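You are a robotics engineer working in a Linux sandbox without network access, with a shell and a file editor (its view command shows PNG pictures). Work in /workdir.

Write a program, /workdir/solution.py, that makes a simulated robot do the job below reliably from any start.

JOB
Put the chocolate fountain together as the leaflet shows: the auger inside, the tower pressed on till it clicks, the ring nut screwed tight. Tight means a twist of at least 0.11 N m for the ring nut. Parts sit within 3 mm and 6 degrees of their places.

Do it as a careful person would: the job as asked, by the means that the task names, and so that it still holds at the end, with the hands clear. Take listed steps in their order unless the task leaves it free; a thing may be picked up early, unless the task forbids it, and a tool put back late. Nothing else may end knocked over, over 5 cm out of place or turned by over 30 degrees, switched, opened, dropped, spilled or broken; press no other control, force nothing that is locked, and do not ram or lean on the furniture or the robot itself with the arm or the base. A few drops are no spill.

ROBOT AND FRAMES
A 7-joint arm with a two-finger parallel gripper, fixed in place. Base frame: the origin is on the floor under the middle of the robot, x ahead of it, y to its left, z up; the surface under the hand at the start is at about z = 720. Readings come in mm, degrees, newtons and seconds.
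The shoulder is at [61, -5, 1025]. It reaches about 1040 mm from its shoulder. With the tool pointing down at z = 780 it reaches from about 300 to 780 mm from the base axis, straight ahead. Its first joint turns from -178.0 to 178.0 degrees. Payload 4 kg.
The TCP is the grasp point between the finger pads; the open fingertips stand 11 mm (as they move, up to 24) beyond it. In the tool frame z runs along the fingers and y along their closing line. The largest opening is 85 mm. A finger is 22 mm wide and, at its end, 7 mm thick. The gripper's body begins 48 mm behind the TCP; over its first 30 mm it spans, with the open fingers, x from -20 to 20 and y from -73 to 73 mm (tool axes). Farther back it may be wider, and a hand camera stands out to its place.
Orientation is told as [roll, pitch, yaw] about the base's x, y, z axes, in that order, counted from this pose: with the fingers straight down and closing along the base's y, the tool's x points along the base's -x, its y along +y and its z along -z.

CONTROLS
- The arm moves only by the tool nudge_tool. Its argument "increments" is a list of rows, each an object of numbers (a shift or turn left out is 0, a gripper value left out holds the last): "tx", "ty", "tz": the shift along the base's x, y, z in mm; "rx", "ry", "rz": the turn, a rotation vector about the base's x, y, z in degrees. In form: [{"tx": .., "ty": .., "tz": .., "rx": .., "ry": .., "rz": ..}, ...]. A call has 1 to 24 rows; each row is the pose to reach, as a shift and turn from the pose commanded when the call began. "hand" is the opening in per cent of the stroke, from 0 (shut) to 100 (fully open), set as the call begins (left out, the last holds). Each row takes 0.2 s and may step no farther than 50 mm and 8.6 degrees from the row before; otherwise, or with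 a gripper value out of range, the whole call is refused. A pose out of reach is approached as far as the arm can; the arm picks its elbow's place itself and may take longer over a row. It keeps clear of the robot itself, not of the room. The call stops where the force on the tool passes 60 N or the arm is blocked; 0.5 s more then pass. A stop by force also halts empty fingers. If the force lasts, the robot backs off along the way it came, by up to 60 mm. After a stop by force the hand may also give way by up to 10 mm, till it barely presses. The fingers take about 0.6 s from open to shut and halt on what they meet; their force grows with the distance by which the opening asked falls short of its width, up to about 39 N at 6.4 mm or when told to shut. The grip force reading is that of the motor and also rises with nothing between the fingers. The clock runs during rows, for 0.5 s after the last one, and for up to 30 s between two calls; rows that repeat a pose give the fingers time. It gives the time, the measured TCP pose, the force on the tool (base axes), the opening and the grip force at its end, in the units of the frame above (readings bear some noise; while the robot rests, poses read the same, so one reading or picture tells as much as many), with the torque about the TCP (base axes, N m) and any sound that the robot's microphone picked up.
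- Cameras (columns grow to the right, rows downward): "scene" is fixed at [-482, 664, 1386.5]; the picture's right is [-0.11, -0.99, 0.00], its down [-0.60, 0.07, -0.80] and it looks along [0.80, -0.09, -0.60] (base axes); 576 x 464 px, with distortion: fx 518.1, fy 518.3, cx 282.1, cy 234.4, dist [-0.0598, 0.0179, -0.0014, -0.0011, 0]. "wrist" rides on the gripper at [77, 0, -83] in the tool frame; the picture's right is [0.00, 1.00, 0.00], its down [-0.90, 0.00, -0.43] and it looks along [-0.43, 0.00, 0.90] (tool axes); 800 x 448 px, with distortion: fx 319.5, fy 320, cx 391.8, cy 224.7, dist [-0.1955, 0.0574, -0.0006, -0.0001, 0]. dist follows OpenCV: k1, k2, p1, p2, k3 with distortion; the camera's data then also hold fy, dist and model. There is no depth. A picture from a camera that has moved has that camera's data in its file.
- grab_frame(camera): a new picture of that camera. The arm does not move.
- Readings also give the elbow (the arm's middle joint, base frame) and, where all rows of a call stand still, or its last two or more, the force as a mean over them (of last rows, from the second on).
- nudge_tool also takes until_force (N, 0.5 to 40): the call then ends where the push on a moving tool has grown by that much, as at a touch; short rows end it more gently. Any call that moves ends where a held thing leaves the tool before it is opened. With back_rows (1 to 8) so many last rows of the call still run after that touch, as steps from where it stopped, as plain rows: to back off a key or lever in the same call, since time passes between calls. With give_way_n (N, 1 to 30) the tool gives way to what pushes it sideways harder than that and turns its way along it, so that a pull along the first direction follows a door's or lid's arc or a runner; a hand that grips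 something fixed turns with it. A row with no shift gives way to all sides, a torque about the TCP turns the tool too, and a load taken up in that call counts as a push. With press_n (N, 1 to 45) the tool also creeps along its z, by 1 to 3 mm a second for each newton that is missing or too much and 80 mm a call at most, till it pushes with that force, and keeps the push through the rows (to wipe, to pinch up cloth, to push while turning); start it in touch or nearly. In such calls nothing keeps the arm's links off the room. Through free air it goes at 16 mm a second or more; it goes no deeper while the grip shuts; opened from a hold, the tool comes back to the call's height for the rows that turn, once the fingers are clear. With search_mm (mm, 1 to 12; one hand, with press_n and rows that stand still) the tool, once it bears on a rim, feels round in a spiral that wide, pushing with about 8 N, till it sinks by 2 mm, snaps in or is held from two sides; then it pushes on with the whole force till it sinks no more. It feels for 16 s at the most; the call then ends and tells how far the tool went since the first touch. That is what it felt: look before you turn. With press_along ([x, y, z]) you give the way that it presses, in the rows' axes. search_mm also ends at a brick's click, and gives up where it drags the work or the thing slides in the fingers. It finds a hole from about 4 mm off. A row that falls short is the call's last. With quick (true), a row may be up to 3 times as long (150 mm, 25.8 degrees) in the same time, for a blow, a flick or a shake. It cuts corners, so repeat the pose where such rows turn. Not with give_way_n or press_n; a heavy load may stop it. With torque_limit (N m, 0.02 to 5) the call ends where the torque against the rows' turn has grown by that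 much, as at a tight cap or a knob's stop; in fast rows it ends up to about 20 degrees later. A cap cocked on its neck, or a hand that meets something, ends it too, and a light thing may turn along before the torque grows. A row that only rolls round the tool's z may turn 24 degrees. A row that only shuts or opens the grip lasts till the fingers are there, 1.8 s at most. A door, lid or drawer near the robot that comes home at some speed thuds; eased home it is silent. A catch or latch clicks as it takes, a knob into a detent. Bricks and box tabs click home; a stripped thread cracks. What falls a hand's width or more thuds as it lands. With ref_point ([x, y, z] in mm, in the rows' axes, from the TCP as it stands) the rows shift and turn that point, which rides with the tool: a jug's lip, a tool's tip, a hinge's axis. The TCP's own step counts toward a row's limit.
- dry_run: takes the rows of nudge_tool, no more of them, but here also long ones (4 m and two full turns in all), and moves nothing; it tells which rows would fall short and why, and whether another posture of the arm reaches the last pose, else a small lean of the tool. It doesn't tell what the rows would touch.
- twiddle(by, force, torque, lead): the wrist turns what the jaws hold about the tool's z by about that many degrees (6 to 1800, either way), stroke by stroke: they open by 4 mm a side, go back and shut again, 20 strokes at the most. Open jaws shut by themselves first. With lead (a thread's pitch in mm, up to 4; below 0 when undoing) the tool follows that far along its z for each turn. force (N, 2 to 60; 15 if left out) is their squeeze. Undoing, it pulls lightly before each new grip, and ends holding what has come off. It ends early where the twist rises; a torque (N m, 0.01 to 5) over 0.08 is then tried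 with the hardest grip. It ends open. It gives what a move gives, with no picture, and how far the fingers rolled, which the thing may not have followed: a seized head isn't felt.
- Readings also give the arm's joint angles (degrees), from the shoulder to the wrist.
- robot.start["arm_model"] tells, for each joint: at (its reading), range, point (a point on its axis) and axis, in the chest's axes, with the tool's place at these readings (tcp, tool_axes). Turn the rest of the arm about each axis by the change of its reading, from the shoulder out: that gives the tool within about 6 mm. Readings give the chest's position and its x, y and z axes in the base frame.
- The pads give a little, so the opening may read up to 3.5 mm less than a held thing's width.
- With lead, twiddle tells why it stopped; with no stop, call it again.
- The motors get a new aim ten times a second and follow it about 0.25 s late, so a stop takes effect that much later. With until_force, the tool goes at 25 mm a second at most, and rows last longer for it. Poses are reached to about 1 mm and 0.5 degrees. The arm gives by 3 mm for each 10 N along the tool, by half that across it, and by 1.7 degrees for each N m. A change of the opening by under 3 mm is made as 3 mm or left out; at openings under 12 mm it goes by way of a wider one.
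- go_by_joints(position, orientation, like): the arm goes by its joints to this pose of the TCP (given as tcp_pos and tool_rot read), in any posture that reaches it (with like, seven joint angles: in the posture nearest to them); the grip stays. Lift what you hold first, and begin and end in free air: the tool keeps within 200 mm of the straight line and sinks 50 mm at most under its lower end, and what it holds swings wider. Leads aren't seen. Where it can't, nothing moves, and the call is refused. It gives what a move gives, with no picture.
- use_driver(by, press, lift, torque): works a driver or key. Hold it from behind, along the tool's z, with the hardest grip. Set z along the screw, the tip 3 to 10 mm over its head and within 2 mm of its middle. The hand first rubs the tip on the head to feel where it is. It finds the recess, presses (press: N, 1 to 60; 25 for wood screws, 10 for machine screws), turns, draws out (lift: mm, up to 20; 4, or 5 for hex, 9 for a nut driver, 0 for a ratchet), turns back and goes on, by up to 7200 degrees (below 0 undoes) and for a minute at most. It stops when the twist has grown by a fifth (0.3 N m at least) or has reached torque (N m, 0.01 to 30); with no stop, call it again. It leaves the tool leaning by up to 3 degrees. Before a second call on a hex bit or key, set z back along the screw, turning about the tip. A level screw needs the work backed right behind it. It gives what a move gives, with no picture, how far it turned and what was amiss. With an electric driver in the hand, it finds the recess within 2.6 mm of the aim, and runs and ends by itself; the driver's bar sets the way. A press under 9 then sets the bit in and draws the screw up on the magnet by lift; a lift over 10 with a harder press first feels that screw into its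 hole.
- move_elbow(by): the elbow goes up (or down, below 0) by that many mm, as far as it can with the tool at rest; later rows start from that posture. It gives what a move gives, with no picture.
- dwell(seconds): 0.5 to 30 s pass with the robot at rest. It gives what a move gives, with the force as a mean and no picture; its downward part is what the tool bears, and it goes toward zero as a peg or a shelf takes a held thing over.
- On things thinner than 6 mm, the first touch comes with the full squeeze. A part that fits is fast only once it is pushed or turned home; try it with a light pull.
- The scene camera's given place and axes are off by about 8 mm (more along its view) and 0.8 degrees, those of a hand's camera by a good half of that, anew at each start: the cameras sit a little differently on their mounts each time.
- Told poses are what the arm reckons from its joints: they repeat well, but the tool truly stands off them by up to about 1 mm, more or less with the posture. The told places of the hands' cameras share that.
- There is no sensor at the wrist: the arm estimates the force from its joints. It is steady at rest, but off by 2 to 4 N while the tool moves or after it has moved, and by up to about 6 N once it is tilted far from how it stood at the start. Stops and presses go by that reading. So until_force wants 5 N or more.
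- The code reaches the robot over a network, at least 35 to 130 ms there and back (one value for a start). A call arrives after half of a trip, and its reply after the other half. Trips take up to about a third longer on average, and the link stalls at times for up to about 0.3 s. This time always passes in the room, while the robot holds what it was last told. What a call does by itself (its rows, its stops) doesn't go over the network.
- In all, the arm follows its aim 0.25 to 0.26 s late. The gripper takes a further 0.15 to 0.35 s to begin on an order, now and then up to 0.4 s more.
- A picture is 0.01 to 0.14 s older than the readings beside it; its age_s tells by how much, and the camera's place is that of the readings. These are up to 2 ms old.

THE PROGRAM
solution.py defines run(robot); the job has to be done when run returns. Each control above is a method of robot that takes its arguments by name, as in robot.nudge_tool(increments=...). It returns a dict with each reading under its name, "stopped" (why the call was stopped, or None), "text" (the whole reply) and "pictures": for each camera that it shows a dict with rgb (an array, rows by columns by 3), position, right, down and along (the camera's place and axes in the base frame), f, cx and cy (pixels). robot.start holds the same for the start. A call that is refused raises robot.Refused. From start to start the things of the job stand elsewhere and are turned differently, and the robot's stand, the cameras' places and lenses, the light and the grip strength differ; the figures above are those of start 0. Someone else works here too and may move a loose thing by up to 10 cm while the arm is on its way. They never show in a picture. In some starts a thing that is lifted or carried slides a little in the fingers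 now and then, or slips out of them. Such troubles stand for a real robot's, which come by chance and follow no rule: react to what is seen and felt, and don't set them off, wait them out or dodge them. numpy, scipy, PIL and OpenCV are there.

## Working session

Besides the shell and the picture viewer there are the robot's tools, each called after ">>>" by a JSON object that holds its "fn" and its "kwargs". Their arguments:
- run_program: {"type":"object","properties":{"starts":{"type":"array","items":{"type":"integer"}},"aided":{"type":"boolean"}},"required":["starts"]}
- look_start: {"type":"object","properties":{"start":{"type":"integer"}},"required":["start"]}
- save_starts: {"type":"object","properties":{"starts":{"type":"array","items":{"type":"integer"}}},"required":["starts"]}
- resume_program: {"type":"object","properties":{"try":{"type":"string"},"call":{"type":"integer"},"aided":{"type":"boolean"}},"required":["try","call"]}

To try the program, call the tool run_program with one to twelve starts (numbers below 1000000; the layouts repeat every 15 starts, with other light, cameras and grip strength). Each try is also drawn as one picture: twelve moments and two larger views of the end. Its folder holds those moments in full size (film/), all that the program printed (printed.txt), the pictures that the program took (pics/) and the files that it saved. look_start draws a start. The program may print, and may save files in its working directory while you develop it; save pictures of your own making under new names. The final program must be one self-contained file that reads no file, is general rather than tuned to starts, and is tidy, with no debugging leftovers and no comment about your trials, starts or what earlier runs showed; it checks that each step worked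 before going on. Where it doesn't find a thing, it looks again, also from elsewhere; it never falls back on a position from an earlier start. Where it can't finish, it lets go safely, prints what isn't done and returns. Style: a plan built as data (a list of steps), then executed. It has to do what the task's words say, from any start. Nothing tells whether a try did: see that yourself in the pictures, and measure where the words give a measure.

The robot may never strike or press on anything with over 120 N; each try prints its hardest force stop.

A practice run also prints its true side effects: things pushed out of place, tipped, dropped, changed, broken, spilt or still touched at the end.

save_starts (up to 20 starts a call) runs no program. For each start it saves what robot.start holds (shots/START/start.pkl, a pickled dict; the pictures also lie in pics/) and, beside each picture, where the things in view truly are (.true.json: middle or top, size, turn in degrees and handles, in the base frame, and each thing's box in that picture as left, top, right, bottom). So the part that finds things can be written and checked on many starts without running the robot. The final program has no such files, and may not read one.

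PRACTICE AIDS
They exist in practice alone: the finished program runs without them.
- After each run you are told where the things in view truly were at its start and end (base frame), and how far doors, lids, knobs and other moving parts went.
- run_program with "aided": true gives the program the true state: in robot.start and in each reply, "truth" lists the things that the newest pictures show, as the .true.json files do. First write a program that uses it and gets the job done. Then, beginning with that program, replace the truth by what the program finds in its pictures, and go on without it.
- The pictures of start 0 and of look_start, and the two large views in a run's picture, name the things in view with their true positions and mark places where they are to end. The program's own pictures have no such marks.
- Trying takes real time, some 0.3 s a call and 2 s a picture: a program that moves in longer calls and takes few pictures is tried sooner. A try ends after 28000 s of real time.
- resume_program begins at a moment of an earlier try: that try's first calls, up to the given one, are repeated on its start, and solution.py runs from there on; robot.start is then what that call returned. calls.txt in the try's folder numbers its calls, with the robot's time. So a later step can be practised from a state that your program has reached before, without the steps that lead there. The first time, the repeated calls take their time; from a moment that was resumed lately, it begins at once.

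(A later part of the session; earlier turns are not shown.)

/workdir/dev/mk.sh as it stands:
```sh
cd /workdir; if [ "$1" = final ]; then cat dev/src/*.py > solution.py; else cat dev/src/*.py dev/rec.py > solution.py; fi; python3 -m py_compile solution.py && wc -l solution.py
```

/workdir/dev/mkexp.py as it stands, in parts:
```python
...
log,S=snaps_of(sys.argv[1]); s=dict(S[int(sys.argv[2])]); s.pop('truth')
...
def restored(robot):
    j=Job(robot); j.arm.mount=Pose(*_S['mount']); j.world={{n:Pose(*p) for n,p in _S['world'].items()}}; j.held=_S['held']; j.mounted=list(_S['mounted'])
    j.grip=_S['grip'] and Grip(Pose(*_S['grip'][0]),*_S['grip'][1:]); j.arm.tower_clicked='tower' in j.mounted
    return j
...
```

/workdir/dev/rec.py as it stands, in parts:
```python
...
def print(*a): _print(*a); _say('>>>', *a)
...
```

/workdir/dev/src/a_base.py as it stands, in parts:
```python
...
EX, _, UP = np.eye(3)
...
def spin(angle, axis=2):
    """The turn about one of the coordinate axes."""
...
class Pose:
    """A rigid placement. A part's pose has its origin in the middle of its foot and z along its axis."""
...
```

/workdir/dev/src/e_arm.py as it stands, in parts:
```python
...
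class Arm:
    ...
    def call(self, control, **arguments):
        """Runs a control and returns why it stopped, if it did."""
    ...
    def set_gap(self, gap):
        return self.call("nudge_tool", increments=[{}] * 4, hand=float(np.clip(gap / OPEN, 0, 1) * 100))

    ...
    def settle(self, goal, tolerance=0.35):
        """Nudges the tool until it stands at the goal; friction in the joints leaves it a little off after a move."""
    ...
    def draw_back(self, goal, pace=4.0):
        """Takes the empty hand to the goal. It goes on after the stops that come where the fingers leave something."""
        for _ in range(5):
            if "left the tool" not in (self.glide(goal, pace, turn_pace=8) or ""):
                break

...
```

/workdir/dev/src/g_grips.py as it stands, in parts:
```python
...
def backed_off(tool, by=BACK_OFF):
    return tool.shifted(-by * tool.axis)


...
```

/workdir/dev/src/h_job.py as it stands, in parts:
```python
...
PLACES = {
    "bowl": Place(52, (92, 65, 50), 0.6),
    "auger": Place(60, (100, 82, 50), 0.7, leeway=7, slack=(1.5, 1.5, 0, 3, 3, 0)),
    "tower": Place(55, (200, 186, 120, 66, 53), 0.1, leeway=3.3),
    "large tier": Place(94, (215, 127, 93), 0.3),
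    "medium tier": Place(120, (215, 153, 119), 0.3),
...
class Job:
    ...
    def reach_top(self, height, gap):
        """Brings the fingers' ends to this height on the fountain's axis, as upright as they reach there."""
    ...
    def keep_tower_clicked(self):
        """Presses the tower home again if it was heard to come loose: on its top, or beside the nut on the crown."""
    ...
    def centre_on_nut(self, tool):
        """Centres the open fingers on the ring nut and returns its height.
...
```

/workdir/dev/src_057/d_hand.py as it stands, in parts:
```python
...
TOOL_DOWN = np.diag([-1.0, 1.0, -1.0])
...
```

```bash
cd /workdir && cp dev/final_058.py solution.py && wc solution.py && python3 -c "import ast;ast.parse(open('solution.py').read())" && sh dev/mk.sh final && cmp solution.py dev/final_058.py && echo same
```

```text
 1947 11518 96667 solution.py
1947 solution.py
same
```

```bash
cd /workdir && cat dev/src/h_job.py
```

```text
# ---------------------------------------------------------------- the job

@dataclass(frozen=True)
class Place:
    """Where a part belongs. Heights are those of its foot over the foot of the base.

    The part is lined up anew at each gate on its way down, and goes no lower than the last. Play is how far it may
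    sit off the fountain's axis, leeway how far from its seat it may seem to be when it is there. Slack is for
    fitting it to a picture.
    """
    seat: float
    gates: tuple
    play: float
    leeway: float = 2.4
    slack: tuple = SNUG

    @property
    def rise(self):
        return (self.gates[0] - self.seat) * UP


PLACES = {
    "bowl": Place(52, (92, 65, 50), 0.6),
    "auger": Place(60, (100, 82, 50), 0.7, leeway=7, slack=(1.5, 1.5, 0, 3, 3, 0)),
    "tower": Place(55, (200, 186, 120, 66, 53), 0.1, leeway=3.3),
    "large tier": Place(94, (215, 127, 93), 0.3),
    "medium tier": Place(120, (215, 153, 119), 0.3),
    "small tier": Place(146, (215, 175, 145), 0.3),
    "crown": Place(181, (218, 205, 180.5), 0.5),
    "ring nut": Place(190, (218, 205, 191), 0.3),
}
NUT_TIGHT_HEIGHT, NUT_WIDTH, NUT_TORQUE, THREAD_PITCH = 184.0, 40.0, 0.2, 2.0
LIFT, CARRY_HEIGHT = 35.0 * UP, 45.0
SEARCH_ORDER = ("bowl", "large tier", "medium tier", "small tier", "crown", "ring nut", "auger", "tower")
FEELERS = [np.sqrt(index) * spin(137.5 * index)[:, 0] for index in range(11)]

# Where the wrist camera looks: the spot on the board, the distance, the turn aside and the lean.
OVERVIEW = ((10, 0, 0), 430, 0, 12)
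LEAFLET_VIEW = ((300, 0, 90), 420, 0, 45)
FOUNTAIN_VIEW = ((45, 0, 120), 340, 0, 32)
SIDE_VIEWS = (((10, 230, 0), 350, 25, 12), ((50, -250, 0), 350, -25, 12))

# The stages of a search: the pictures that are added, and how they are searched.
SEARCHES = (
    ((OVERVIEW,) + SIDE_VIEWS, find_resting),
    ((((170, 250, 0), 380, -50, 20), ((170, -250, 0), 380, 50, 20), ((-90, 0, 0), 380, 0, 12)), find_resting),
    ((((45, 0, 90), 330, 70, 25), ((45, 0, 90), 330, -70, 25), FOUNTAIN_VIEW), find_leaning),
    (tuple(((50, aside, 0), 380, 0, 12) for aside in (430, 680, -430, -680)), partial(find_resting, span=840)),
)


def parts_before(name):
    return takewhile(lambda other: other != name, PLACES)


class Job:
    """What is known of the table, and the actions that the plan is made of."""

    def __init__(self, robot):
        self.robot, self.arm = robot, Arm(robot)
        self.world, self.mounted, self.fountain_lost = {}, [], False
        self.held, self.grip, self.failed_tools = None, None, []

    # ------------------------------------------------------------ moving

    def check(self, stopped):
        if self.held and (abs(self.arm.gap - self.grip.width) > 4 or "left the tool" in (stopped or "")):
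            name, self.held = self.held, None
            raise Trouble(f"the {name} has left the fingers")
        if stopped:
            raise Trouble(f"the arm was stopped: {stopped}")

    def feel(self, goal, pace, force):
        """Moves toward the goal, and tells whether the hand or its load met something on the way."""
        stopped = self.arm.glide(goal, pace, until_force=force)
        self.check(stopped if "left the tool" in (stopped or "") else None)
        return bool(stopped)

    def route_to(self, goal):
        load = self.held and (self.held, self.grip.tool.inverse())
        return route(self.arm.joints, goal, self.arm.gap, self.world, load)

    def travel(self, *goals):
        """Goes to the first of the goals to which there is a clear way."""
        for goal in goals:
            postures = self.route_to(goal)
            if postures:
                for posture in postures:
                    self.check(self.arm.swing(posture))
                return
        raise Trouble("there is no clear way for the hand")

    def go_to_view(self, spot, distance, aside, lean):
        board = self.world["board"]
        goals = viewpoints(board.outer(np.array(spot, float)), distance, bearing(board.R[:, 0]) + aside, lean)
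        self.travel(*islice(goals, 12))

    def look_from(self, viewpoint):
        self.go_to_view(*viewpoint)
        return self.arm.look()

    def look_from_all(self, viewpoints):
        """Pictures from those of the viewpoints that the hand can get to."""
        views = []
        for viewpoint in viewpoints:
            with suppress(Trouble):
                views.append(self.look_from(viewpoint))
        return views

    def on_axis(self, height):
        return self.world["base"].shifted(height * UP)

    def height_of(self, pose):
        return pose.p[2] - self.world["base"].p[2]

    def held_pose(self):
        return self.arm.tool @ self.grip.tool.inverse()

    def loose_parts(self):
        return [name for name in PLACES if name in self.world and name not in self.mounted]

    def with_load(self, world):
        return {**world, self.held: self.held_pose()} if self.held else world

    # ------------------------------------------------------------ looking

    def survey(self):
        """Finds the board, the leaflet and the parts, and how the wrist camera sits on its mount."""
        board = self.rough_board()
        self.world = {"board": board, "leaflet": board @ Pose([220, 0, 0])}
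        self.arm.set_gap(OPEN)
        views = [self.look_from(view) for view in (OVERVIEW, LEAFLET_VIEW) + SIDE_VIEWS]
        over_base = raised(Pose(board.outer(np.array([35, 0, 100])), hand_turn(bearing(board.p - SHOULDER), 0)), 110)
        for twist in (-115, 0, 115):
            self.travel(over_base @ Pose(R=spin(twist)))
            views.append(self.arm.look())
        world = find_fixtures(board, views)
        if not world:
            raise Trouble("the fountain's base is not to be seen")
        world["leaflet"] = find_leaflet(views, world)
        for name in SEARCH_ORDER:
            pose, share = find_resting(name, views, world)
            if share > FOUND:
                world[name] = pose
        slacks = {"base": FLAT, "board": FLAT, **{name: LOOSE for name in PLACES if name in world}}
        self.world = fit(world, slacks, views, reach=1.5, drift=0.3, remount=True)
        self.arm.mount = views[0].mount
        self.find_missing()

    def rough_board(self):
        board = find_board(View(self.robot.grab_frame(camera="scene")["pictures"]["scene"]))
        for heading in (30, -20, 80, -70):
            if board:
                break
            self.travel(*islice(viewpoints(SHOULDER * [1, 1, 0] + spin(heading) @ [560, 0, BOARD_Z], 520, heading), 5))
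            board = find_board(self.arm.look())
        if not board:
            raise Trouble("the kit's board is not to be seen")
        return board

    def find_missing(self):
        """Looks for the parts that are missing, from more and more sides. A doubtful find gets a closer look."""
        views = []
        for more, finder in SEARCHES:
            missing = [name for name in SEARCH_ORDER if name not in self.world]
            views += self.look_from_all(more) if missing else []
            for name in missing if views else ():
                pose, share = finder(name, views, self.world)
                if 0.3 < share < FOUND + 0.05:
                    spot = self.world["board"].inner(pose.outer(SHAPES[name].middle))
                    closer = self.look_from_all([(spot, 290, aside, 15) for aside in (-45, 45)])
                    pose, share = refined(name, pose, closer or views, self.world)
                    views += closer
                if share > FOUND:
                    self.world[name] = pose

    def take_stock(self):
        """Checks that the loose parts still lie where they did, and finds those that don't."""
        self.go_to_view(*OVERVIEW)
        view = self.arm.look()
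        if "bowl" in self.mounted and "tower" not in self.mounted:
            self.check_bowl(view)
        self.place_fountain(view)
        for name in self.loose_parts():
            pose = fit(self.world, {name: (1.5, 1.5, 0.5, 0.5, 0.5, 1)}, [view])[name]
            share, in_view = support(name, pose, [view], self.world)
            if in_view > 0.3 and share < 0.33:
                del self.world[name]
        self.find_missing()

    def check_bowl(self, view):
        """Till the tower holds the bowl, a falling part can knock it off its seat. It then lies aslant."""
        pose, share = located("bowl", self.world["bowl"], view, self.world, SNUG, 15, leans=6)
        if share > FOUND and pose.tilt > 3:
            self.mounted.remove("bowl")
            self.world["bowl"] = pose
            raise Trouble("the bowl has come off its seat")

    def look_closely(self, name):
        """Corrects a part's pose from a picture taken just before the hand goes for it.

        Its height is left alone where it lies on the level and is seen from above.
        """
        view, pose = self.arm.look(), self.world[name]
        height_slack = 1.5 if self.is_raised(name) or unit(pose.p - view.camera.p)[2] > -0.6 else 0
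        self.world[name], share = located(name, pose, view, self.world, (3, 3, height_slack, 2, 2, 3), 9)
        if share < FOUND:
            del self.world[name]
            raise Trouble(f"the {name} is no longer where it was")

    def look_at_fountain(self):
        view = self.arm.look()
        self.place_fountain(view)
        return view

    def place_fountain(self, view):
        """Places the fountain anew by the picture, which also makes up for the arm's own error."""
        if self.follow_fountain(view, np.zeros(3), GLIMPSED) or self.fountain_in_view(view, self.world) < 0.25:
            return
        shift = self.likely_shift(view, square(4, 0.4), self.with_load(self.world))
        if not self.follow_fountain(view, shift, GLIMPSED):
            self.fountain_lost = True
            raise Trouble("the fountain is not where it was")

    def find_fountain(self):
        """Seeks the fountain round its last place, first from where the hand is."""
        for viewpoint in (None, OVERVIEW) + SIDE_VIEWS:
            view = self.look_from(viewpoint) if viewpoint else self.arm.look()
            shift = self.likely_shift(view, square(130, 2), {})
            there = {name: pose.shifted(shift) for name, pose in self.world.items()}
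            if self.fountain_in_view(view, there) > 0.4 and self.follow_fountain(view, shift, FOUND):
                break
        self.fountain_lost = False

    def fountain_in_view(self, view, world):
        return sum(support(name, world[name], [view], self.with_load(world))[1] for name in self.clear_parts())

    def clear_parts(self):
        """The fountain's parts without the pale auger."""
        return [name for name in ["base"] + self.mounted if name != "auger"]

    def likely_shift(self, view, shifts, world):
        soft = view.softened(1.5)
        scores = sum(scan(name, self.world[name], shifts, [soft], world) * SHAPES[name].radius
                     for name in self.clear_parts())
        return shifts[scores.argmax()]

    def follow_fountain(self, view, shift, least_share):
        """Moves the base and the mounted parts to where the picture shows them, if that is near this shift."""
        names = ["base"] + self.mounted
        world = self.with_load({**self.world, **{name: self.world[name].shifted(shift) for name in names}})
        slacks = {name: np.array([1, 1, 0.3, 1, 1, 0]) * PLACES[name].play for name in self.mounted}
        world = fit(world, {"base": FIXED, **slacks}, [view], reach=4, drift=1.5)
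        shares, weights = np.array([support(name, world[name], [view], world) for name in self.clear_parts()]).T
        found = shares @ weights > least_share * weights.sum()
        if found:
            self.world.update({name: self.world[name].shifted(shift - view.drift) for name in names})
        view.place(view.mount, np.zeros(3))
        return found

    def measure_grip(self, view):
        """Finds how the held part sits in the fingers now; it may have slid, or swung about the closing line."""
        name, tool = self.held, self.arm.tool
        slack = SNUG if abs(self.grip.tool.axis[2]) < 0.7 else PLACES[name].slack
        pose, share = located(name, self.held_pose(), view, self.world, slack, 9, leans=3)
        if share < GLIMPSED and name != "auger":
            pivot, angles = tool.at(fingertip(self.arm.gap) - 8), steps_within(24, np.degrees(2 / SHAPES[name].reach))
            poses = [self.held_pose().turned(turn(angle * tool.R[:, 1]), pivot) for angle in angles]
            shifts = grid(steps_within(15, 1), (0,), steps_within(15, 1)) @ tool.R.T
            guess = best_of(name, poses, shifts, [view.softened(1.5)], self.world)
            pose, share = located(name, guess, view, self.world, slack, 4)
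            share -= FOUND - GLIMPSED
        if share >= GLIMPSED:
            self.grip = replace(self.grip, tool=pose.inverse() @ tool)

    def find_on_fountain(self, name, view):
        """The part's pose at its seat or anywhere above it, or None. The pale auger is sought at its seat alone."""
        place, seated = PLACES[name], self.on_axis(PLACES[name].seat)
        if name == "auger":
            pose = fit({**self.world, name: seated}, {name: (0.5, 0.5, 0, 0.5, 0.5, 0)}, [view])[name]
            return pose if support(name, pose, [view], self.world)[0] > 0.25 else None
        pose, share = located(name, seated, view, self.world, place.slack, 6, leans=3)
        if share < FOUND:
            shifts = grid((-2, 0, 2), (-2, 0, 2), np.arange(-8, place.gates[0] - place.seat))
            guess = best_of(name, leanings(name, seated), shifts, [view.softened(1.5)], self.world)
            caught, caught_share = located(name, guess, view, self.world, place.slack, 4)
            if caught_share > share + 0.08:
                pose, share = caught, caught_share
        return pose if share > 0.38 else None

    def see_on_fountain(self, name):
        pose = self.find_on_fountain(name, self.look_at_fountain())
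        self.world.pop(name, None)
        if not pose:
            raise Trouble(f"the {name} is not to be seen")
        self.world[name] = pose

    # ------------------------------------------------------------ taking and leaving

    def way_out(self, name, pose, world):
        """The straight move that frees the part from this pose: upward, or slanting away from the fountain."""
        if self.is_on_axis(pose, 20) and pose.tilt < 30:
            return self.on_axis(max(PLACES[name].gates[0], self.height_of(pose) + 10)).p - pose.p
        skin, ways = pose.outer(SHAPES[name].skin), []
        outward = unit((pose.outer(SHAPES[name].middle) - world["base"].p) * [1, 1, 0])
        for slant in np.radians((0, 20, 40, 60, 80)):
            way, rooms = np.zeros(3), []
            while len(rooms) < 50 and (len(rooms) < 7 or rooms[-1] < 9 or way[2] < 15):
                way = way + 5 * (np.cos(slant) * UP + np.sin(slant) * outward)
                rooms.append(distance_of(skin + way, world, [name]))
< truncated lines 313-463 >
...me in self.world and name not in self.mounted and self.held is None:
                if not self.picks(name, grips, self.world_before(name), 5) and self.picks(name, grips, self.world, 5):
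                    self.shift(name)
            elif name == self.held:
                self.shift(name)

    # ------------------------------------------------------------ building

    def fetch(self, name):
        """Takes the part with a grip that suits its place, unless it is there. If need be, it is laid anew first."""
        for _ in range(3):
            self.take_stock()
            if name not in self.world:
                self.go_to_view(BASE_ON_BOARD.at(PLACES[name].seat + 20), 260, 0, 30)
                self.see_on_fountain(name)
            if self.is_seated(name, self.world[name]):
                return
            for other in self.lying_on(name):
                self.shift(other)
            if not self.seat_is_free(name):
                self.make_room()
            picks = self.picks(name, self.fitting_grips(name, self.world), self.world)
            if picks:
                return self.take(name, self.first_in_reach(picks, backed_off))
            self.shift(name)
        raise Trouble(f"the {name} lies badly")

    def mount(self, name):
        """Puts the part on the fountain, and checks that it sits there. What has come off is put back first."""
        for earlier in parts_before(name):
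            if earlier not in self.mounted:
                self.mount(earlier)
        ready = self.held == name and not self.failed_tools and self.seat_is_free(name) and self.seat_holds(name)
        if self.held and not ready:
            self.shift(self.held)
        if not self.held:
            self.fetch(name)
        if self.held:
            self.insert(name)
            if name == "tower":
                self.press_tower()
            self.release()
            self.see_on_fountain(name)
        if not self.is_seated(name, self.world[name]):
            raise Trouble(f"the {name} does not sit right")
        self.world[name] = self.on_axis(PLACES[name].seat)
        self.mounted.append(name)

    def is_raised(self, name):
        return self.world[name].outer(SHAPES[name].skin)[:, 2].min() > BOARD_Z + 5

    def lying_on(self, name):
        """The loose parts that have come to lie on this one."""
        return [other for other in self.loose_parts() if other != name and self.is_raised(other)
                and distance_of(self.world[other].outer(SHAPES[other].skin), {name: self.world[name]}) < 4
                and self.world[other].outer(SHAPES[other].middle)[2] > self.world[name].outer(SHAPES[name].middle)[2]]

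    def is_on_axis(self, pose, within):
        return np.hypot(*(pose.p - self.world["base"].p)[:2]) < within

    def is_seated(self, name, pose):
        seat, leeway = PLACES[name].seat, PLACES[name].leeway
        return self.is_on_axis(pose, leeway) and abs(self.height_of(pose) - seat) < leeway and pose.tilt < 1.7 * leeway

    def seat_is_free(self, name):
        skin = self.on_axis(PLACES[name].seat).outer(SHAPES[name].skin)
        return distance_of(skin, self.world, [name, "base"] + self.mounted) > 3

    def seat_holds(self, name):
        """The ways in which the hand can set the part on its seat, as it sits in the fingers now."""
        place = PLACES[name]
        ways = holds(name, self.on_axis(place.seat), [self.grip], place.rise, self.world, least_room=0.2)
        return sorted(ways, key=lambda way: way.cost + 0.02 * np.abs(joints_for(way.tool) - self.arm.joints).max())

    def insert(self, name):
        """Brings the held part over the fountain and lowers it to its seat."""
        place = PLACES[name]
        goals = [way.tool.shifted(place.rise) for way in self.seat_holds(name)[:6]]
        if not goals:
            raise Trouble(f"the {name} has turned in the fingers")
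        if place.gates[0] > 150 and not self.is_on_axis(self.held_pose(), 30):
            self.carry_beside(goals[0])
        if name != "bowl" or not self.is_on_axis(self.held_pose(), 20):
            self.travel(*goals)
        for gate, end in zip(place.gates, place.gates[1:]):
            if not self.pass_gate(place, gate, end):
                self.failed_tools.append(self.arm.tool)
                raise Trouble(f"the {name} does not go onto its seat")

    def pass_gate(self, place, gate, end):
        """Takes the held part from a gate to the next. Where it catches, it is lifted and tried a little aside."""
        for feeler in np.multiply(FEELERS, max(place.play, 0.3)):
            self.line_up(gate, feeler)
            touched = self.lower(gate, end, feeler, steer=end != place.gates[-1])
            height = self.height_of(self.held_pose())
            if not touched or height < place.seat + place.leeway:
                return height > place.seat - place.leeway
            self.check(self.arm.glide(self.arm.tool.shifted((gate + 1 - height) * UP), pace=4))
        return False

    def carry_beside(self, goal):
        """Carries the held part low to a side of the fountain, on its way to the tool pose over it.

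        Should it slip, it has not far to fall, and the fountain doesn't throw it toward the table's edge.
        """
        def exposure(postures):
            points = np.array([self.arm.tool.p] + [tool_at(posture).p for posture in postures] + [goal.p])
            return np.linalg.norm(np.diff(points, axis=0), axis=1) @ (points[1:, 2] + points[:-1, 2] - 2 * BOARD_Z)

        board, bulk = self.world["board"], SHAPES["bowl"].radius + SHAPES[self.held].radius
        low = goal.shifted((CARRY_HEIGHT - PLACES[self.held].gates[0]) * UP)
        side = np.copysign(1, board.inner(self.held_pose().p)[1] - board.inner(self.world["base"].p)[1])
        routes = [self.route_to(low.shifted((bulk + room) * board.R @ spin(side * angle)[:, 0]))
                  for room, angle in product((25, 60, 95), (85, 110))]
        for posture in min(filter(None, routes), key=exposure, default=[]):
            self.check(self.arm.swing(posture))

    def tool_for(self, height, offset):
        """The tool pose, near the present one, that holds the part upright on the fountain's axis at this height."""
        part = self.held_pose()
        return Pose(self.on_axis(height).p + offset, swing(part.axis, UP) @ part.R) @ self.grip.tool

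    def line_up(self, height, feeler):
        """Brings the held part over the fountain's axis by sight."""
        for _ in range(3):
            view = self.look_at_fountain()
            self.check(None)
            self.measure_grip(view)
            goal = self.tool_for(height, feeler)
            small = np.linalg.norm(goal.p - self.arm.tool.p) < 4 and angle_between(goal.axis, self.arm.tool.axis) < 2.5
            self.check(self.arm.settle(goal))
            if small:
                break

    def lower(self, start, end, offset, steer):
        """Goes down, and tells whether the part met something. Steered, it is kept on the axis in short legs."""
        legs = int((start - end) / 18) + 1 if steer else 1
        for height in np.linspace(start, end, legs + 1)[1:]:
            if self.feel(self.tool_for(height, offset), 4 if steer else 2, 7):
                return True
        return False

    def press_tower(self):
        """Pushes down with what the hand holds or stands on, till the tower clicks."""
        for force in (12, 22, 26, 32):
            if not self.arm.tower_clicked:
                self.arm.call("nudge_tool", increments=[{}] * 6, press_n=force, press_along=[0, 0, -1])
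        self.arm.ease_off()

    def tips_on_axis(self, axes, height, gap):
        """The tool pose with these axes that has the fingers' ends on the fountain's axis at this height."""
        return Pose(self.on_axis(height + 6).p - (fingertip(gap) - 6) * axes[:, 2], axes)

    def reach_top(self, height, gap):
        """Brings the fingers' ends to this height on the fountain's axis, as upright as they reach there."""
        out = bearing(self.world["base"].p - SHOULDER)
        for lean in (0, 1, 2, 3, 4, 6, 8):
            hovers = [self.tips_on_axis(hand_turn(out, lean + more), 235, gap) for more in (0, 2, 4, 7)]
            in_reach = joints_for(self.tips_on_axis(hand_turn(out, lean), height + 3, gap)) is not None
            if in_reach and any(map(self.route_to, hovers)):
                self.arm.set_gap(gap)
                self.travel(*hovers)
                self.look_at_fountain()
                tool = self.tips_on_axis(hand_turn(out, lean), height, gap)
                self.check(self.arm.glide(tool, pace=4, until_force=10))
                self.check(self.arm.settle(tool, 0.5))
                return tool
        raise Trouble("the fountain's top is out of reach")

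    def keep_tower_clicked(self):
        """Presses the tower home again if it was heard to come loose: on its top, or beside the nut on the crown."""
        if not self.arm.tower_clicked:
            name, gap = ("crown", 46) if "ring nut" in self.mounted else ("tower", 17)
            tool = self.reach_top(PLACES[name].seat + SHAPES[name].height + 6, gap)
            self.arm.glide(tool.shifted(-11 * UP), pace=1.5, until_force=5)
            self.press_tower()
            if name == "crown":
                self.arm.set_gap(gap + 8)
            self.arm.draw_back(backed_off(tool, 30))
        if not self.arm.tower_clicked:
            raise Trouble("the tower does not click")

    def centre_on_nut(self, tool):
        """Centres the open fingers on the ring nut and returns its height.

        Two pictures from opposite sides cancel the camera's own error.
        """
        name, places = "ring nut", []
        for twist in (85, -85):
            turned = tool @ Pose(R=spin(twist))
            self.arm.roll_to(turned)
            pose, share = located(name, self.world[name], self.arm.look(), self.world, (2, 2, 1.5, 0, 0, 0), 5, leans=0)
            if share < GLIMPSED:
                raise Trouble("the ring nut is not between the fingers")
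            places.append(pose.p)
        self.world[name] = nut = Pose(np.mean(places, axis=0))
        self.check(self.arm.settle(Pose(nut.at(15) - (fingertip(NUT_WIDTH) - 5) * turned.axis, turned.R), 0.3))
        return self.height_of(nut)

    def tighten_nut(self):
        """Screws the ring nut down till the twist has risen, and checks that it sits low enough for that.

        A push aside unclicks the tower, so the fingers are centred and shut gently. A loose tower still lets the
        nut run down, but turns with it at the end.
        """
        self.keep_tower_clicked()
        tool, stopped = self.reach_top(NUT_TIGHT_HEIGHT + 15, NUT_WIDTH + 10), ""
        for _ in range(10):
            left = self.centre_on_nut(tool) - NUT_TIGHT_HEIGHT
            if "torque" in stopped or (left < 0.4 and not self.arm.tower_clicked):
                break
            for gap in (NUT_WIDTH + 3, NUT_WIDTH - 0.4):
                self.arm.set_gap(gap)
            angle = float(np.clip(left / THREAD_PITCH * 360 + 120, 60, 300))
            stopped = self.arm.call("twiddle", by=angle, force=2, torque=NUT_TORQUE, lead=THREAD_PITCH) or ""
            if self.arm.gap < NUT_WIDTH + 8:
                self.arm.set_gap(NUT_WIDTH + 12)
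        self.arm.draw_back(backed_off(self.arm.tool, 30))
        if not self.arm.tower_clicked:
            raise Trouble("the tower has come loose")
        if "torque" not in stopped or left > 1:
            raise Trouble("the ring nut is not tight yet")

    def withdraw(self):
        """Takes the hand clear, and checks that everything is still in its place."""
        self.keep_tower_clicked()
        self.go_to_view(*FOUNTAIN_VIEW)
        view = self.look_at_fountain()
        for name in self.mounted:
            pose = fit(self.world, {name: (1, 1, 1, 1, 1, 1)}, [view])[name]
            share, in_view = support(name, pose, [view], self.world)
            if in_view > 0.3 and share < 0.15:
                raise Trouble(f"the {name} is not in its place")

    # ------------------------------------------------------------ when something has gone wrong

    def back_out(self):
        """Gets the hand into free air, with the part if it holds one, and finds the fountain if that has been moved."""
        if self.held:
            self.feel(self.arm.tool.shifted(self.way_out(self.held, self.held_pose(), self.world)), 5, 15)
        else:
            self.arm.set_gap(self.arm.gap + 12)
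            if clearance(self.arm.tool, self.arm.gap, self.world) < 40:
                self.arm.glide(backed_off(self.arm.tool, 45), pace=5, until_force=15)
        if self.fountain_lost:
            self.find_fountain()

    def give_up(self):
        """Puts down what the hand holds and takes the hand clear, as far as that can be done."""
        for pose in self.spare_places(self.held, [self.world]) if self.held else ():
            ways = self.held and holds(self.held, pose, [self.grip], LIFT, self.world)
            if ways:
                with suppress(Trouble):
                    self.put_down(ways[0].tool)
        with suppress(Trouble):
            if "board" in self.world and not self.held:
                self.go_to_view(*OVERVIEW)


@dataclass(frozen=True)
class Step:
    aim: str
    action: object
    arguments: tuple = ()
    attempts: int = 3


PLAN = [
    Step("find the kit", Job.survey, attempts=2),
    Step("make room round the base", Job.make_room, attempts=4),
    Step("put the bowl on the base", Job.mount, ("bowl",), 7),
    Step("stand the auger on the shaft", Job.mount, ("auger",), 7),
    Step("press the tower on over the auger", Job.mount, ("tower",), 7),
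    Step("make sure that the tower has clicked", Job.keep_tower_clicked),
    Step("slide the large tier down the tower", Job.mount, ("large tier",), 7),
    Step("slide the medium tier down the tower", Job.mount, ("medium tier",), 7),
    Step("slide the small tier down the tower", Job.mount, ("small tier",), 7),
    Step("put the crown on", Job.mount, ("crown",), 7),
    Step("make sure that the tower is still clicked", Job.keep_tower_clicked),
    Step("set the ring nut on its thread", Job.mount, ("ring nut",), 7),
    Step("screw the ring nut tight", Job.tighten_nut, attempts=14),
    Step("check the fountain with the hand clear", Job.withdraw, attempts=2),
]


def carry_out(job, step):
    for _ in range(step.attempts):
        try:
            step.action(job, *step.arguments)
            return True
        except Trouble as trouble:
            print(f"{step.aim}: {trouble}")
            with suppress(Trouble):
                job.back_out()
    return False


def run(robot):
    job = Job(robot)
    for index, step in enumerate(PLAN):
        if not carry_out(job, step):
            job.give_up()
            print("Not done: " + "; ".join(later.aim for later in PLAN[index:]) + ".")
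            return
    print("The fountain is put together.")
```

```bash
cd /workdir && cat dev/x_pop.py && cat dev/mkexp.py && cat dev/src/e_arm.py
```

```text
def run(robot):
    j=restored(robot); j.mounted=list(PLACES); a=j.arm
    def rep(tag,p,q): print(tag,'moved',(a.tool.p-p).round(2).tolist(),'J',(a.joints-q).round(2).tolist(),'clicked',a.tower_clicked,'gap',a.gap)
    def gbj(tool,like):
        return a.call('go_by_joints',position=tool.p.tolist(),orientation=Rotation.from_matrix(tool.R@TOOL_DOWN).as_euler('xyz',degrees=True).tolist(),like=list(map(float,like)))
    tool=j.reach_top(203,50); j.centre_on_nut(tool)
    for angle in (120,-120):
        p,q=a.tool.p,a.joints; ax=a.tool.axis
        a.call('nudge_tool',increments=[dict(zip(('rx','ry','rz'),map(float,ax*angle*(k+1)/10))) for k in range(10)]); rep('nudge',p,q)
    T=a.tool; q0=a.joints
    for angle in (0,120,0,120,0):
        p,q=a.tool.p,a.joints; t=_R.t
        gbj(T@Pose(R=spin(angle)),q0-angle*np.eye(7)[6]); rep('gbj %d %.1fs'%(angle,_R.t-t),p,q)
    for angle in (120,-120,120,-120):
        p,q=a.tool.p,a.joints; ax=T.axis
        a.call('nudge_tool',increments=[dict(zip(('rx','ry','rz'),map(float,ax*angle*(k+1)/10))) for k in range(10)]); rep('exact nudge',p,q)
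    for rep_ in range(4):
        j.keep_tower_clicked()
        if rep_: tool=j.reach_top(203,50)
        h=j.centre_on_nut(tool); print('h %.1f'%h)
        for by in ((300,) if h>189 else ())+(240,-240)*2:
            for g in (43,39.6): a.set_gap(g)
            p,q=a.tool.p,a.joints
            s=a.call('twiddle',by=by,force=2,torque=0.2); r=_R.log[-1][2]; rep(f"twiddle {by} {r.get('fingers rolled')} {r.get('strokes')} {s} {r.get('heard')}",p,q)
            if a.gap<48: a.set_gap(52)
            if not a.tower_clicked: break
        a.draw_back(backed_off(a.tool,30))
# usage: mkexp.py RUN PICINDEX EXPFILE  -> solution.py that restores the job's state as at that picture; prints the call to resume from
import sys,pickle,glob,base64
exec(open('/workdir/dev/load.py').read())
log,S=snaps_of(sys.argv[1]); s=dict(S[int(sys.argv[2])]); s.pop('truth')
src=''.join(open(f).read() for f in sorted(glob.glob('/workdir/dev/src/*.py')))
L=lambda x: [L(y) for y in x] if isinstance(x,(tuple,list)) else x.tolist() if hasattr(x,'tolist') else {k:L(v) for k,v in x.items()} if isinstance(x,dict) else x
src+=f'''
_S={L(s)!r}
def restored(robot):
    j=Job(robot); j.arm.mount=Pose(*_S['mount']); j.world={{n:Pose(*p) for n,p in _S['world'].items()}}; j.held=_S['held']; j.mounted=list(_S['mounted'])
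    j.grip=_S['grip'] and Grip(Pose(*_S['grip'][0]),*_S['grip'][1:]); j.arm.tower_clicked='tower' in j.mounted
    return j
'''+open(sys.argv[3]).read()+open('/workdir/dev/rec.py').read()
open('/workdir/solution.py','w').write(src); compile(src,'x','exec'); print('resume',run_dir(sys.argv[1]),'call',s['i']-1)


# ---------------------------------------------------------------- the robot's controls

class Arm:
    """The robot's controls, with their latest readings."""

    def __init__(self, robot):
        self.robot, self.mount, self.tower_clicked = robot, Pose(), False
        self._read(robot.start)

    def _read(self, reply):
        axes = Rotation.from_euler("xyz", reply["tool_rot"], degrees=True).as_matrix() @ TOOL_DOWN
        self.tool, self.joints = Pose(reply["tcp_pos"], axes), np.array(reply["joint angles"], float)
        self.gap, self.force = float(reply["finger_gap"]), np.array(reply["ft_force"], float)
        for sound in re.findall("snap|pop", str(reply.get("heard"))):
            self.tower_clicked = sound == "snap"

    def call(self, control, **arguments):
        """Runs a control and returns why it stopped, if it did."""
        try:
            reply = getattr(self.robot, control)(**arguments)
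        except self.robot.Refused as refusal:
            raise Trouble(f"{control} was refused: {refusal}")
        self._read(reply)
        return reply["stopped"]

    def look(self):
        """A wrist picture, taken at rest."""
        self.call("dwell", seconds=0.5)
        covers = [(block, self.tool) for block in fingers(round(self.gap), 2.0) + [PALM]]
        return View(self.robot.grab_frame(camera="wrist")["pictures"]["wrist"], self.mount, covers)

    def set_gap(self, gap):
        return self.call("nudge_tool", increments=[{}] * 4, hand=float(np.clip(gap / OPEN, 0, 1) * 100))

    def glide(self, goal, pace=15.0, turn_pace=4.0, **options):
        """A straight move of so many mm and degrees a row."""
        change = np.r_[goal.p - self.tool.p, turn_of(goal.R @ self.tool.R.T)]
        count = min(int(max(np.linalg.norm(change[:3]) / pace, np.linalg.norm(change[3:]) / turn_pace)) + 1, 24)
        rows = [dict(zip(("tx", "ty", "tz", "rx", "ry", "rz"), map(float, change * (row + 1) / count)))
                for row in range(count)]
        return self.call("nudge_tool", increments=rows, **options)

    def settle(self, goal, tolerance=0.35):
        """Nudges the tool until it stands at the goal; friction in the joints leaves it a little off after a move."""
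        for _ in range(5):
            miss = goal.p - self.tool.p
            if np.linalg.norm(miss * [1, 1, 0.4]) < tolerance and angle_from(goal, self.tool) < 0.4:
                break
            stopped = self.glide(goal, pace=6)
            if stopped:
                return stopped
        return None

    def ease_off(self):
        """Takes back the push that the tool still exerts downward."""
        for _ in range(4):
            if self.force[2] > 6:
                self.glide(self.tool.shifted(0.3 * self.force[2] * UP), pace=2)

    def draw_back(self, goal, pace=4.0):
        """Takes the empty hand to the goal. It goes on after the stops that come where the fingers leave something."""
        for _ in range(5):
            if "left the tool" not in (self.glide(goal, pace, turn_pace=8) or ""):
                break

    def roll_to(self, goal):
        """Turns the empty hand about its own axis, by way of the middle of the last joint's range."""
        self.draw_back(Pose(goal.p, self.tool.R @ spin(self.joints[6])))
        self.draw_back(goal)

    def swing(self, posture):
        """A move by the joints, in legs that are short enough to keep to the straight way between the postures.

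        Where such a move is refused, the tool is led along the same way.
        """
        stopped = None
        for joints in postures_between(self.joints, posture, 110):
            tool = tool_at(joints)
            angles = Rotation.from_matrix(tool.R @ TOOL_DOWN).as_euler("xyz", degrees=True)
            try:
                stopped = stopped or self.call("go_by_joints", position=tool.p.tolist(), orientation=angles.tolist(),
                                               like=joints.tolist())
            except Trouble:
                for between in postures_between(self.joints, joints, 10):
                    stopped = stopped or self.glide(tool_at(between))
        return stopped
```

```bash
cd /workdir; ls; ls dev
```

```text
__pycache__
dev
pics
runs
shots
solution.py
start0
ba.py
calls.py
drops.py
dump.py
e0.py
e1.py
ed.py
final_058.py
kin_test.py
lib0.py
lib1.py
load.py
mk.sh
mkd.sh
mkexp.py
mont.py
moves.py
ov.py
rec.py
rz.py
src
src_047
src_052
src_057
sum.sh
t_carry.py
t_find.py
t_grip.py
t_plan.py
t_rand.py
t_rz.py
tw.py
tws.py
worlds
x_auger.py
x_pop.py
x_tight.py
x_tower.py
```

```bash
cd /workdir && cat > dev/x_pop2.py <<'EOF'
def run(robot):
    j=restored(robot); j.mounted=list(PLACES); a=j.arm
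    def rep(tag,p,q): print(tag,'moved',(a.tool.p-p).round(2).tolist(),'J',(a.joints-q).round(1).tolist(),'J7',a.joints[6],'clicked',a.tower_clicked,'gap',a.gap,'F',a.force.round(1).tolist(),_R.log[-1][2].get('heard'))
    def gbj(tool,like):
        return a.call('go_by_joints',position=tool.p.tolist(),orientation=Rotation.from_matrix(tool.R@TOOL_DOWN).as_euler('xyz',degrees=True).tolist(),like=list(map(float,like)))
    E7=np.eye(7)[6]
    for rnd,sign in enumerate((1,-1,1,-1)):
        j.keep_tower_clicked()
        tool=j.reach_top(203,50); h=j.centre_on_nut(tool); print('round',rnd,'h %.1f'%h,'J7',a.joints[6])
        T=a.tool; q0=a.joints.copy()
        at=lambda j7,dz: (Pose(T.p-dz*UP,T.R@spin(q0[6]-j7)), np.r_[q0[:6],j7])
        dz=0
        for k in range(3):
            p,q=a.tool.p,a.joints
            for j7 in (0,sign*140): gbj(*at(j7,dz))
            rep(' back',p,q)
            a.settle(at(sign*140,dz)[0],0.3)
            for g in (43,39.6): a.set_gap(g)
            rep(' shut',p,q)
            for j7 in (0,-sign*140):
                p,q=a.tool.p,a.joints; dz+=sign*140/180; t=_R.t
                s=gbj(*at(j7,dz)); rep(' turn %s %.1fs'%(s,_R.t-t),p,q)
            a.set_gap(50); rep(' open',p,q)
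            if not a.tower_clicked: break
        print(' h after %.1f'%j.centre_on_nut(tool))
        a.draw_back(backed_off(a.tool,30))
EOF
python3 dev/mkexp.py 061_start1010 58 dev/x_pop2.py
```

```text
resume /workdir/runs/061_start1010 call 359
```

>>> {"fn": "resume_program", "kwargs": {"try": "061_start1010", "call": 359, "aided": true}}

```text
start 1010: the program ran to its end; ended at 1000 s after 238 calls; force stops 0; side effects: none; picture: runs/064_start1010/film.png
truly, at the start (base frame, mm): crown middle [436.0, 473.0, 731.0], turned -171.0 degrees; fountain bowl middle [621.0, 379.0, 745.0], turned -13.0 degrees; auger middle [620.0, 20.0, 787.0], turned -90.0 degrees; large tier middle [408.0, -83.0, 739.0], turned -85.0 degrees; medium tier middle [445.0, 290.0, 739.0], turned -90.0 degrees; small tier middle [436.0, 97.0, 739.0], turned -21.0 degrees; fountain tower middle [556.0, -118.0, 748.0], turned 9.0 degrees; ring nut middle [590.0, -30.0, 737.0], turned 169.0 degrees; fountain base middle [575.0, 170.0, 763.0], turned -90.0 degrees; chocolate fountain kit board middle [530.0, 170.0, 730.0], turned -90.0 degrees
truly, at the end (base frame, mm): crown middle [575.0, 171.0, 912.0], turned 170.0 degrees; fountain bowl middle [575.0, 171.0, 797.0], turned -56.0 degrees; auger middle [575.0, 170.0, 847.0], turned -70.0 degrees; large tier middle [575.0, 171.0, 833.0], turned -75.0 degrees; medium tier middle [576.0, 171.0, 859.0], turned -80.0 degrees; small tier middle [576.0, 171.0, 885.0], turned 30.0 degrees; fountain tower middle [575.0, 171.0, 854.0], turned -59.0 degrees; ring nut middle [575.0, 171.0, 927.0], turned -99.0 degrees; fountain base middle [575.0, 170.0, 763.0], turned -90.0 degrees; chocolate fountain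 kit board middle [530.0, 170.0, 730.0], turned -90.0 degrees; chocolate fountain leaflet middle [871.0, 163.0, 853.0], turned -95.0 degrees
.4, -0.5, -0.4] J [1.1, -0.1, 2.0, -0.3, -1.2, 0.2, -138.8] J7 1.0 clicked False gap 39.9 F [0.6, 0.6, 0.2] pop
 turn None 7.9s moved [-0.5, -0.1, -0.7] J [-1.6, 0.2, -2.9, 0.5, 2.0, -0.4, -141.6] J7 -140.6 clicked False gap 39.9 F [-0.4, -1.0, 0.0] None
 open moved [-0.5, -0.1, -0.7] J [-1.6, 0.2, -2.9, 0.5, 2.0, -0.4, -141.6] J7 -140.6 clicked False gap 50.1 F [-0.9, -1.0, 0.0] None
 h after 189.9
round 1 h 190.0 J7 74.7
 back moved [0.0, -0.5, -0.1] J [1.7, -0.5, 3.5, 0.1, -2.6, -0.3, -212.7] J7 -138.0 clicked True gap 50.1 F [-0.1, -2.0, -0.5] None
 shut moved [0.7, 0.4, -0.4] J [2.1, -0.6, 3.8, 0.1, -2.5, -0.5, -213.1] J7 -138.4 clicked True gap 40.5 F [2.4, -2.6, 0.6] None
 turn None 7.7s moved [-0.4, -0.3, 1.1] J [-1.8, 0.4, -3.5, -0.1, 2.3, 0.5, 138.5] J7 0.1 clicked False gap 39.9 F [0.8, -1.9, -0.6] pop
 turn None 7.8s moved [0.2, 0.6, 0.6] J [-0.6, 0.1, -1.1, 0.0, 0.7, 0.1, 139.2] J7 139.3 clicked False gap 39.9 F [1.1, -1.0, 1.0] None
 open moved [-0.8, -0.3, 0.7] J [-0.7, 0.0, -1.1, 0.2, 0.7, 0.0, 139.2] J7 139.3 clicked False gap 50.1 F [1.0, -1.4, 1.3] None
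 h after 189.5
round 2 h 190.0 J7 74.9
 back moved [0.2, 0.3, -0.4] J [-0.7, 0.1, -1.2, 0.1, 0.6, -0.1, 64.8] J7 139.7 clicked True gap 50.1 F [-0.2, -1.3, 1.1] None
 shut moved [-0.1, 0.3, 0.1] J [-0.8, 0.3, -1.3, -0.2, 0.5, 0.3, 64.9] J7 139.8 clicked True gap 40.5 F [0.9, -0.3, 0.2] None
 turn None 7.8s moved [0.2, -0.2, -1.4] J [1.3, -0.4, 2.4, 0.3, -1.3, -0.6, -139.0] J7 0.8 clicked True gap 39.9 F [0.2, -1.4, 1.3] None
 turn None 7.9s moved [0.5, -0.1, -0.4] J [-1.4, 0.4, -2.9, 0.2, 2.2, 0.0, -141.5] J7 -140.7 clicked False gap 39.9 F [0.2, -1.5, 0.4] pop
 open moved [0.5, -0.1, -0.4] J [-1.3, 0.4, -2.7, 0.2, 2.1, 0.0, -141.9] J7 -141.1 clicked False gap 50.1 F [0.4, -1.0, 0.7] None
 h after 189.3
round 3 h 189.4 J7 75.1
 back moved [0.4, 0.3, 0.0] J [-1.0, 0.2, -1.8, 0.1, 1.2, 0.0, -216.0] J7 -140.9 clicked True gap 50.4 F [0.1, -1.7, 0.1] None
 shut moved [0.9, 0.0, -0.2] J [-0.7, 0.4, -1.6, -0.3, 1.3, 0.5, -216.0] J7 -140.9 clicked True gap 39.9 F [2.8, -2.0, -0.1] None
 turn None 7.9s moved [-0.7, 0.0, 0.8] J [0.5, -0.3, 1.1, 0.1, -1.0, -0.2, 140.6] J7 -0.3 clicked False gap 39.9 F [-0.2, -1.0, 1.0] pop
 turn None 7.8s moved [0.1, 0.8, 0.6] J [-0.6, 0.1, -1.3, 0.0, 0.8, 0.0, 139.3] J7 139.0 clicked False gap 39.9 F [0.9, -3.1, 1.4] None
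 open moved [-0.7, 0.3, 0.7] J [-0.7, -0.1, -1.3, 0.3, 0.8, -0.1, 139.3] J7 139.0 clicked False gap 50.1 F [0.5, -3.2, 1.5] None
 h after 189.6
```

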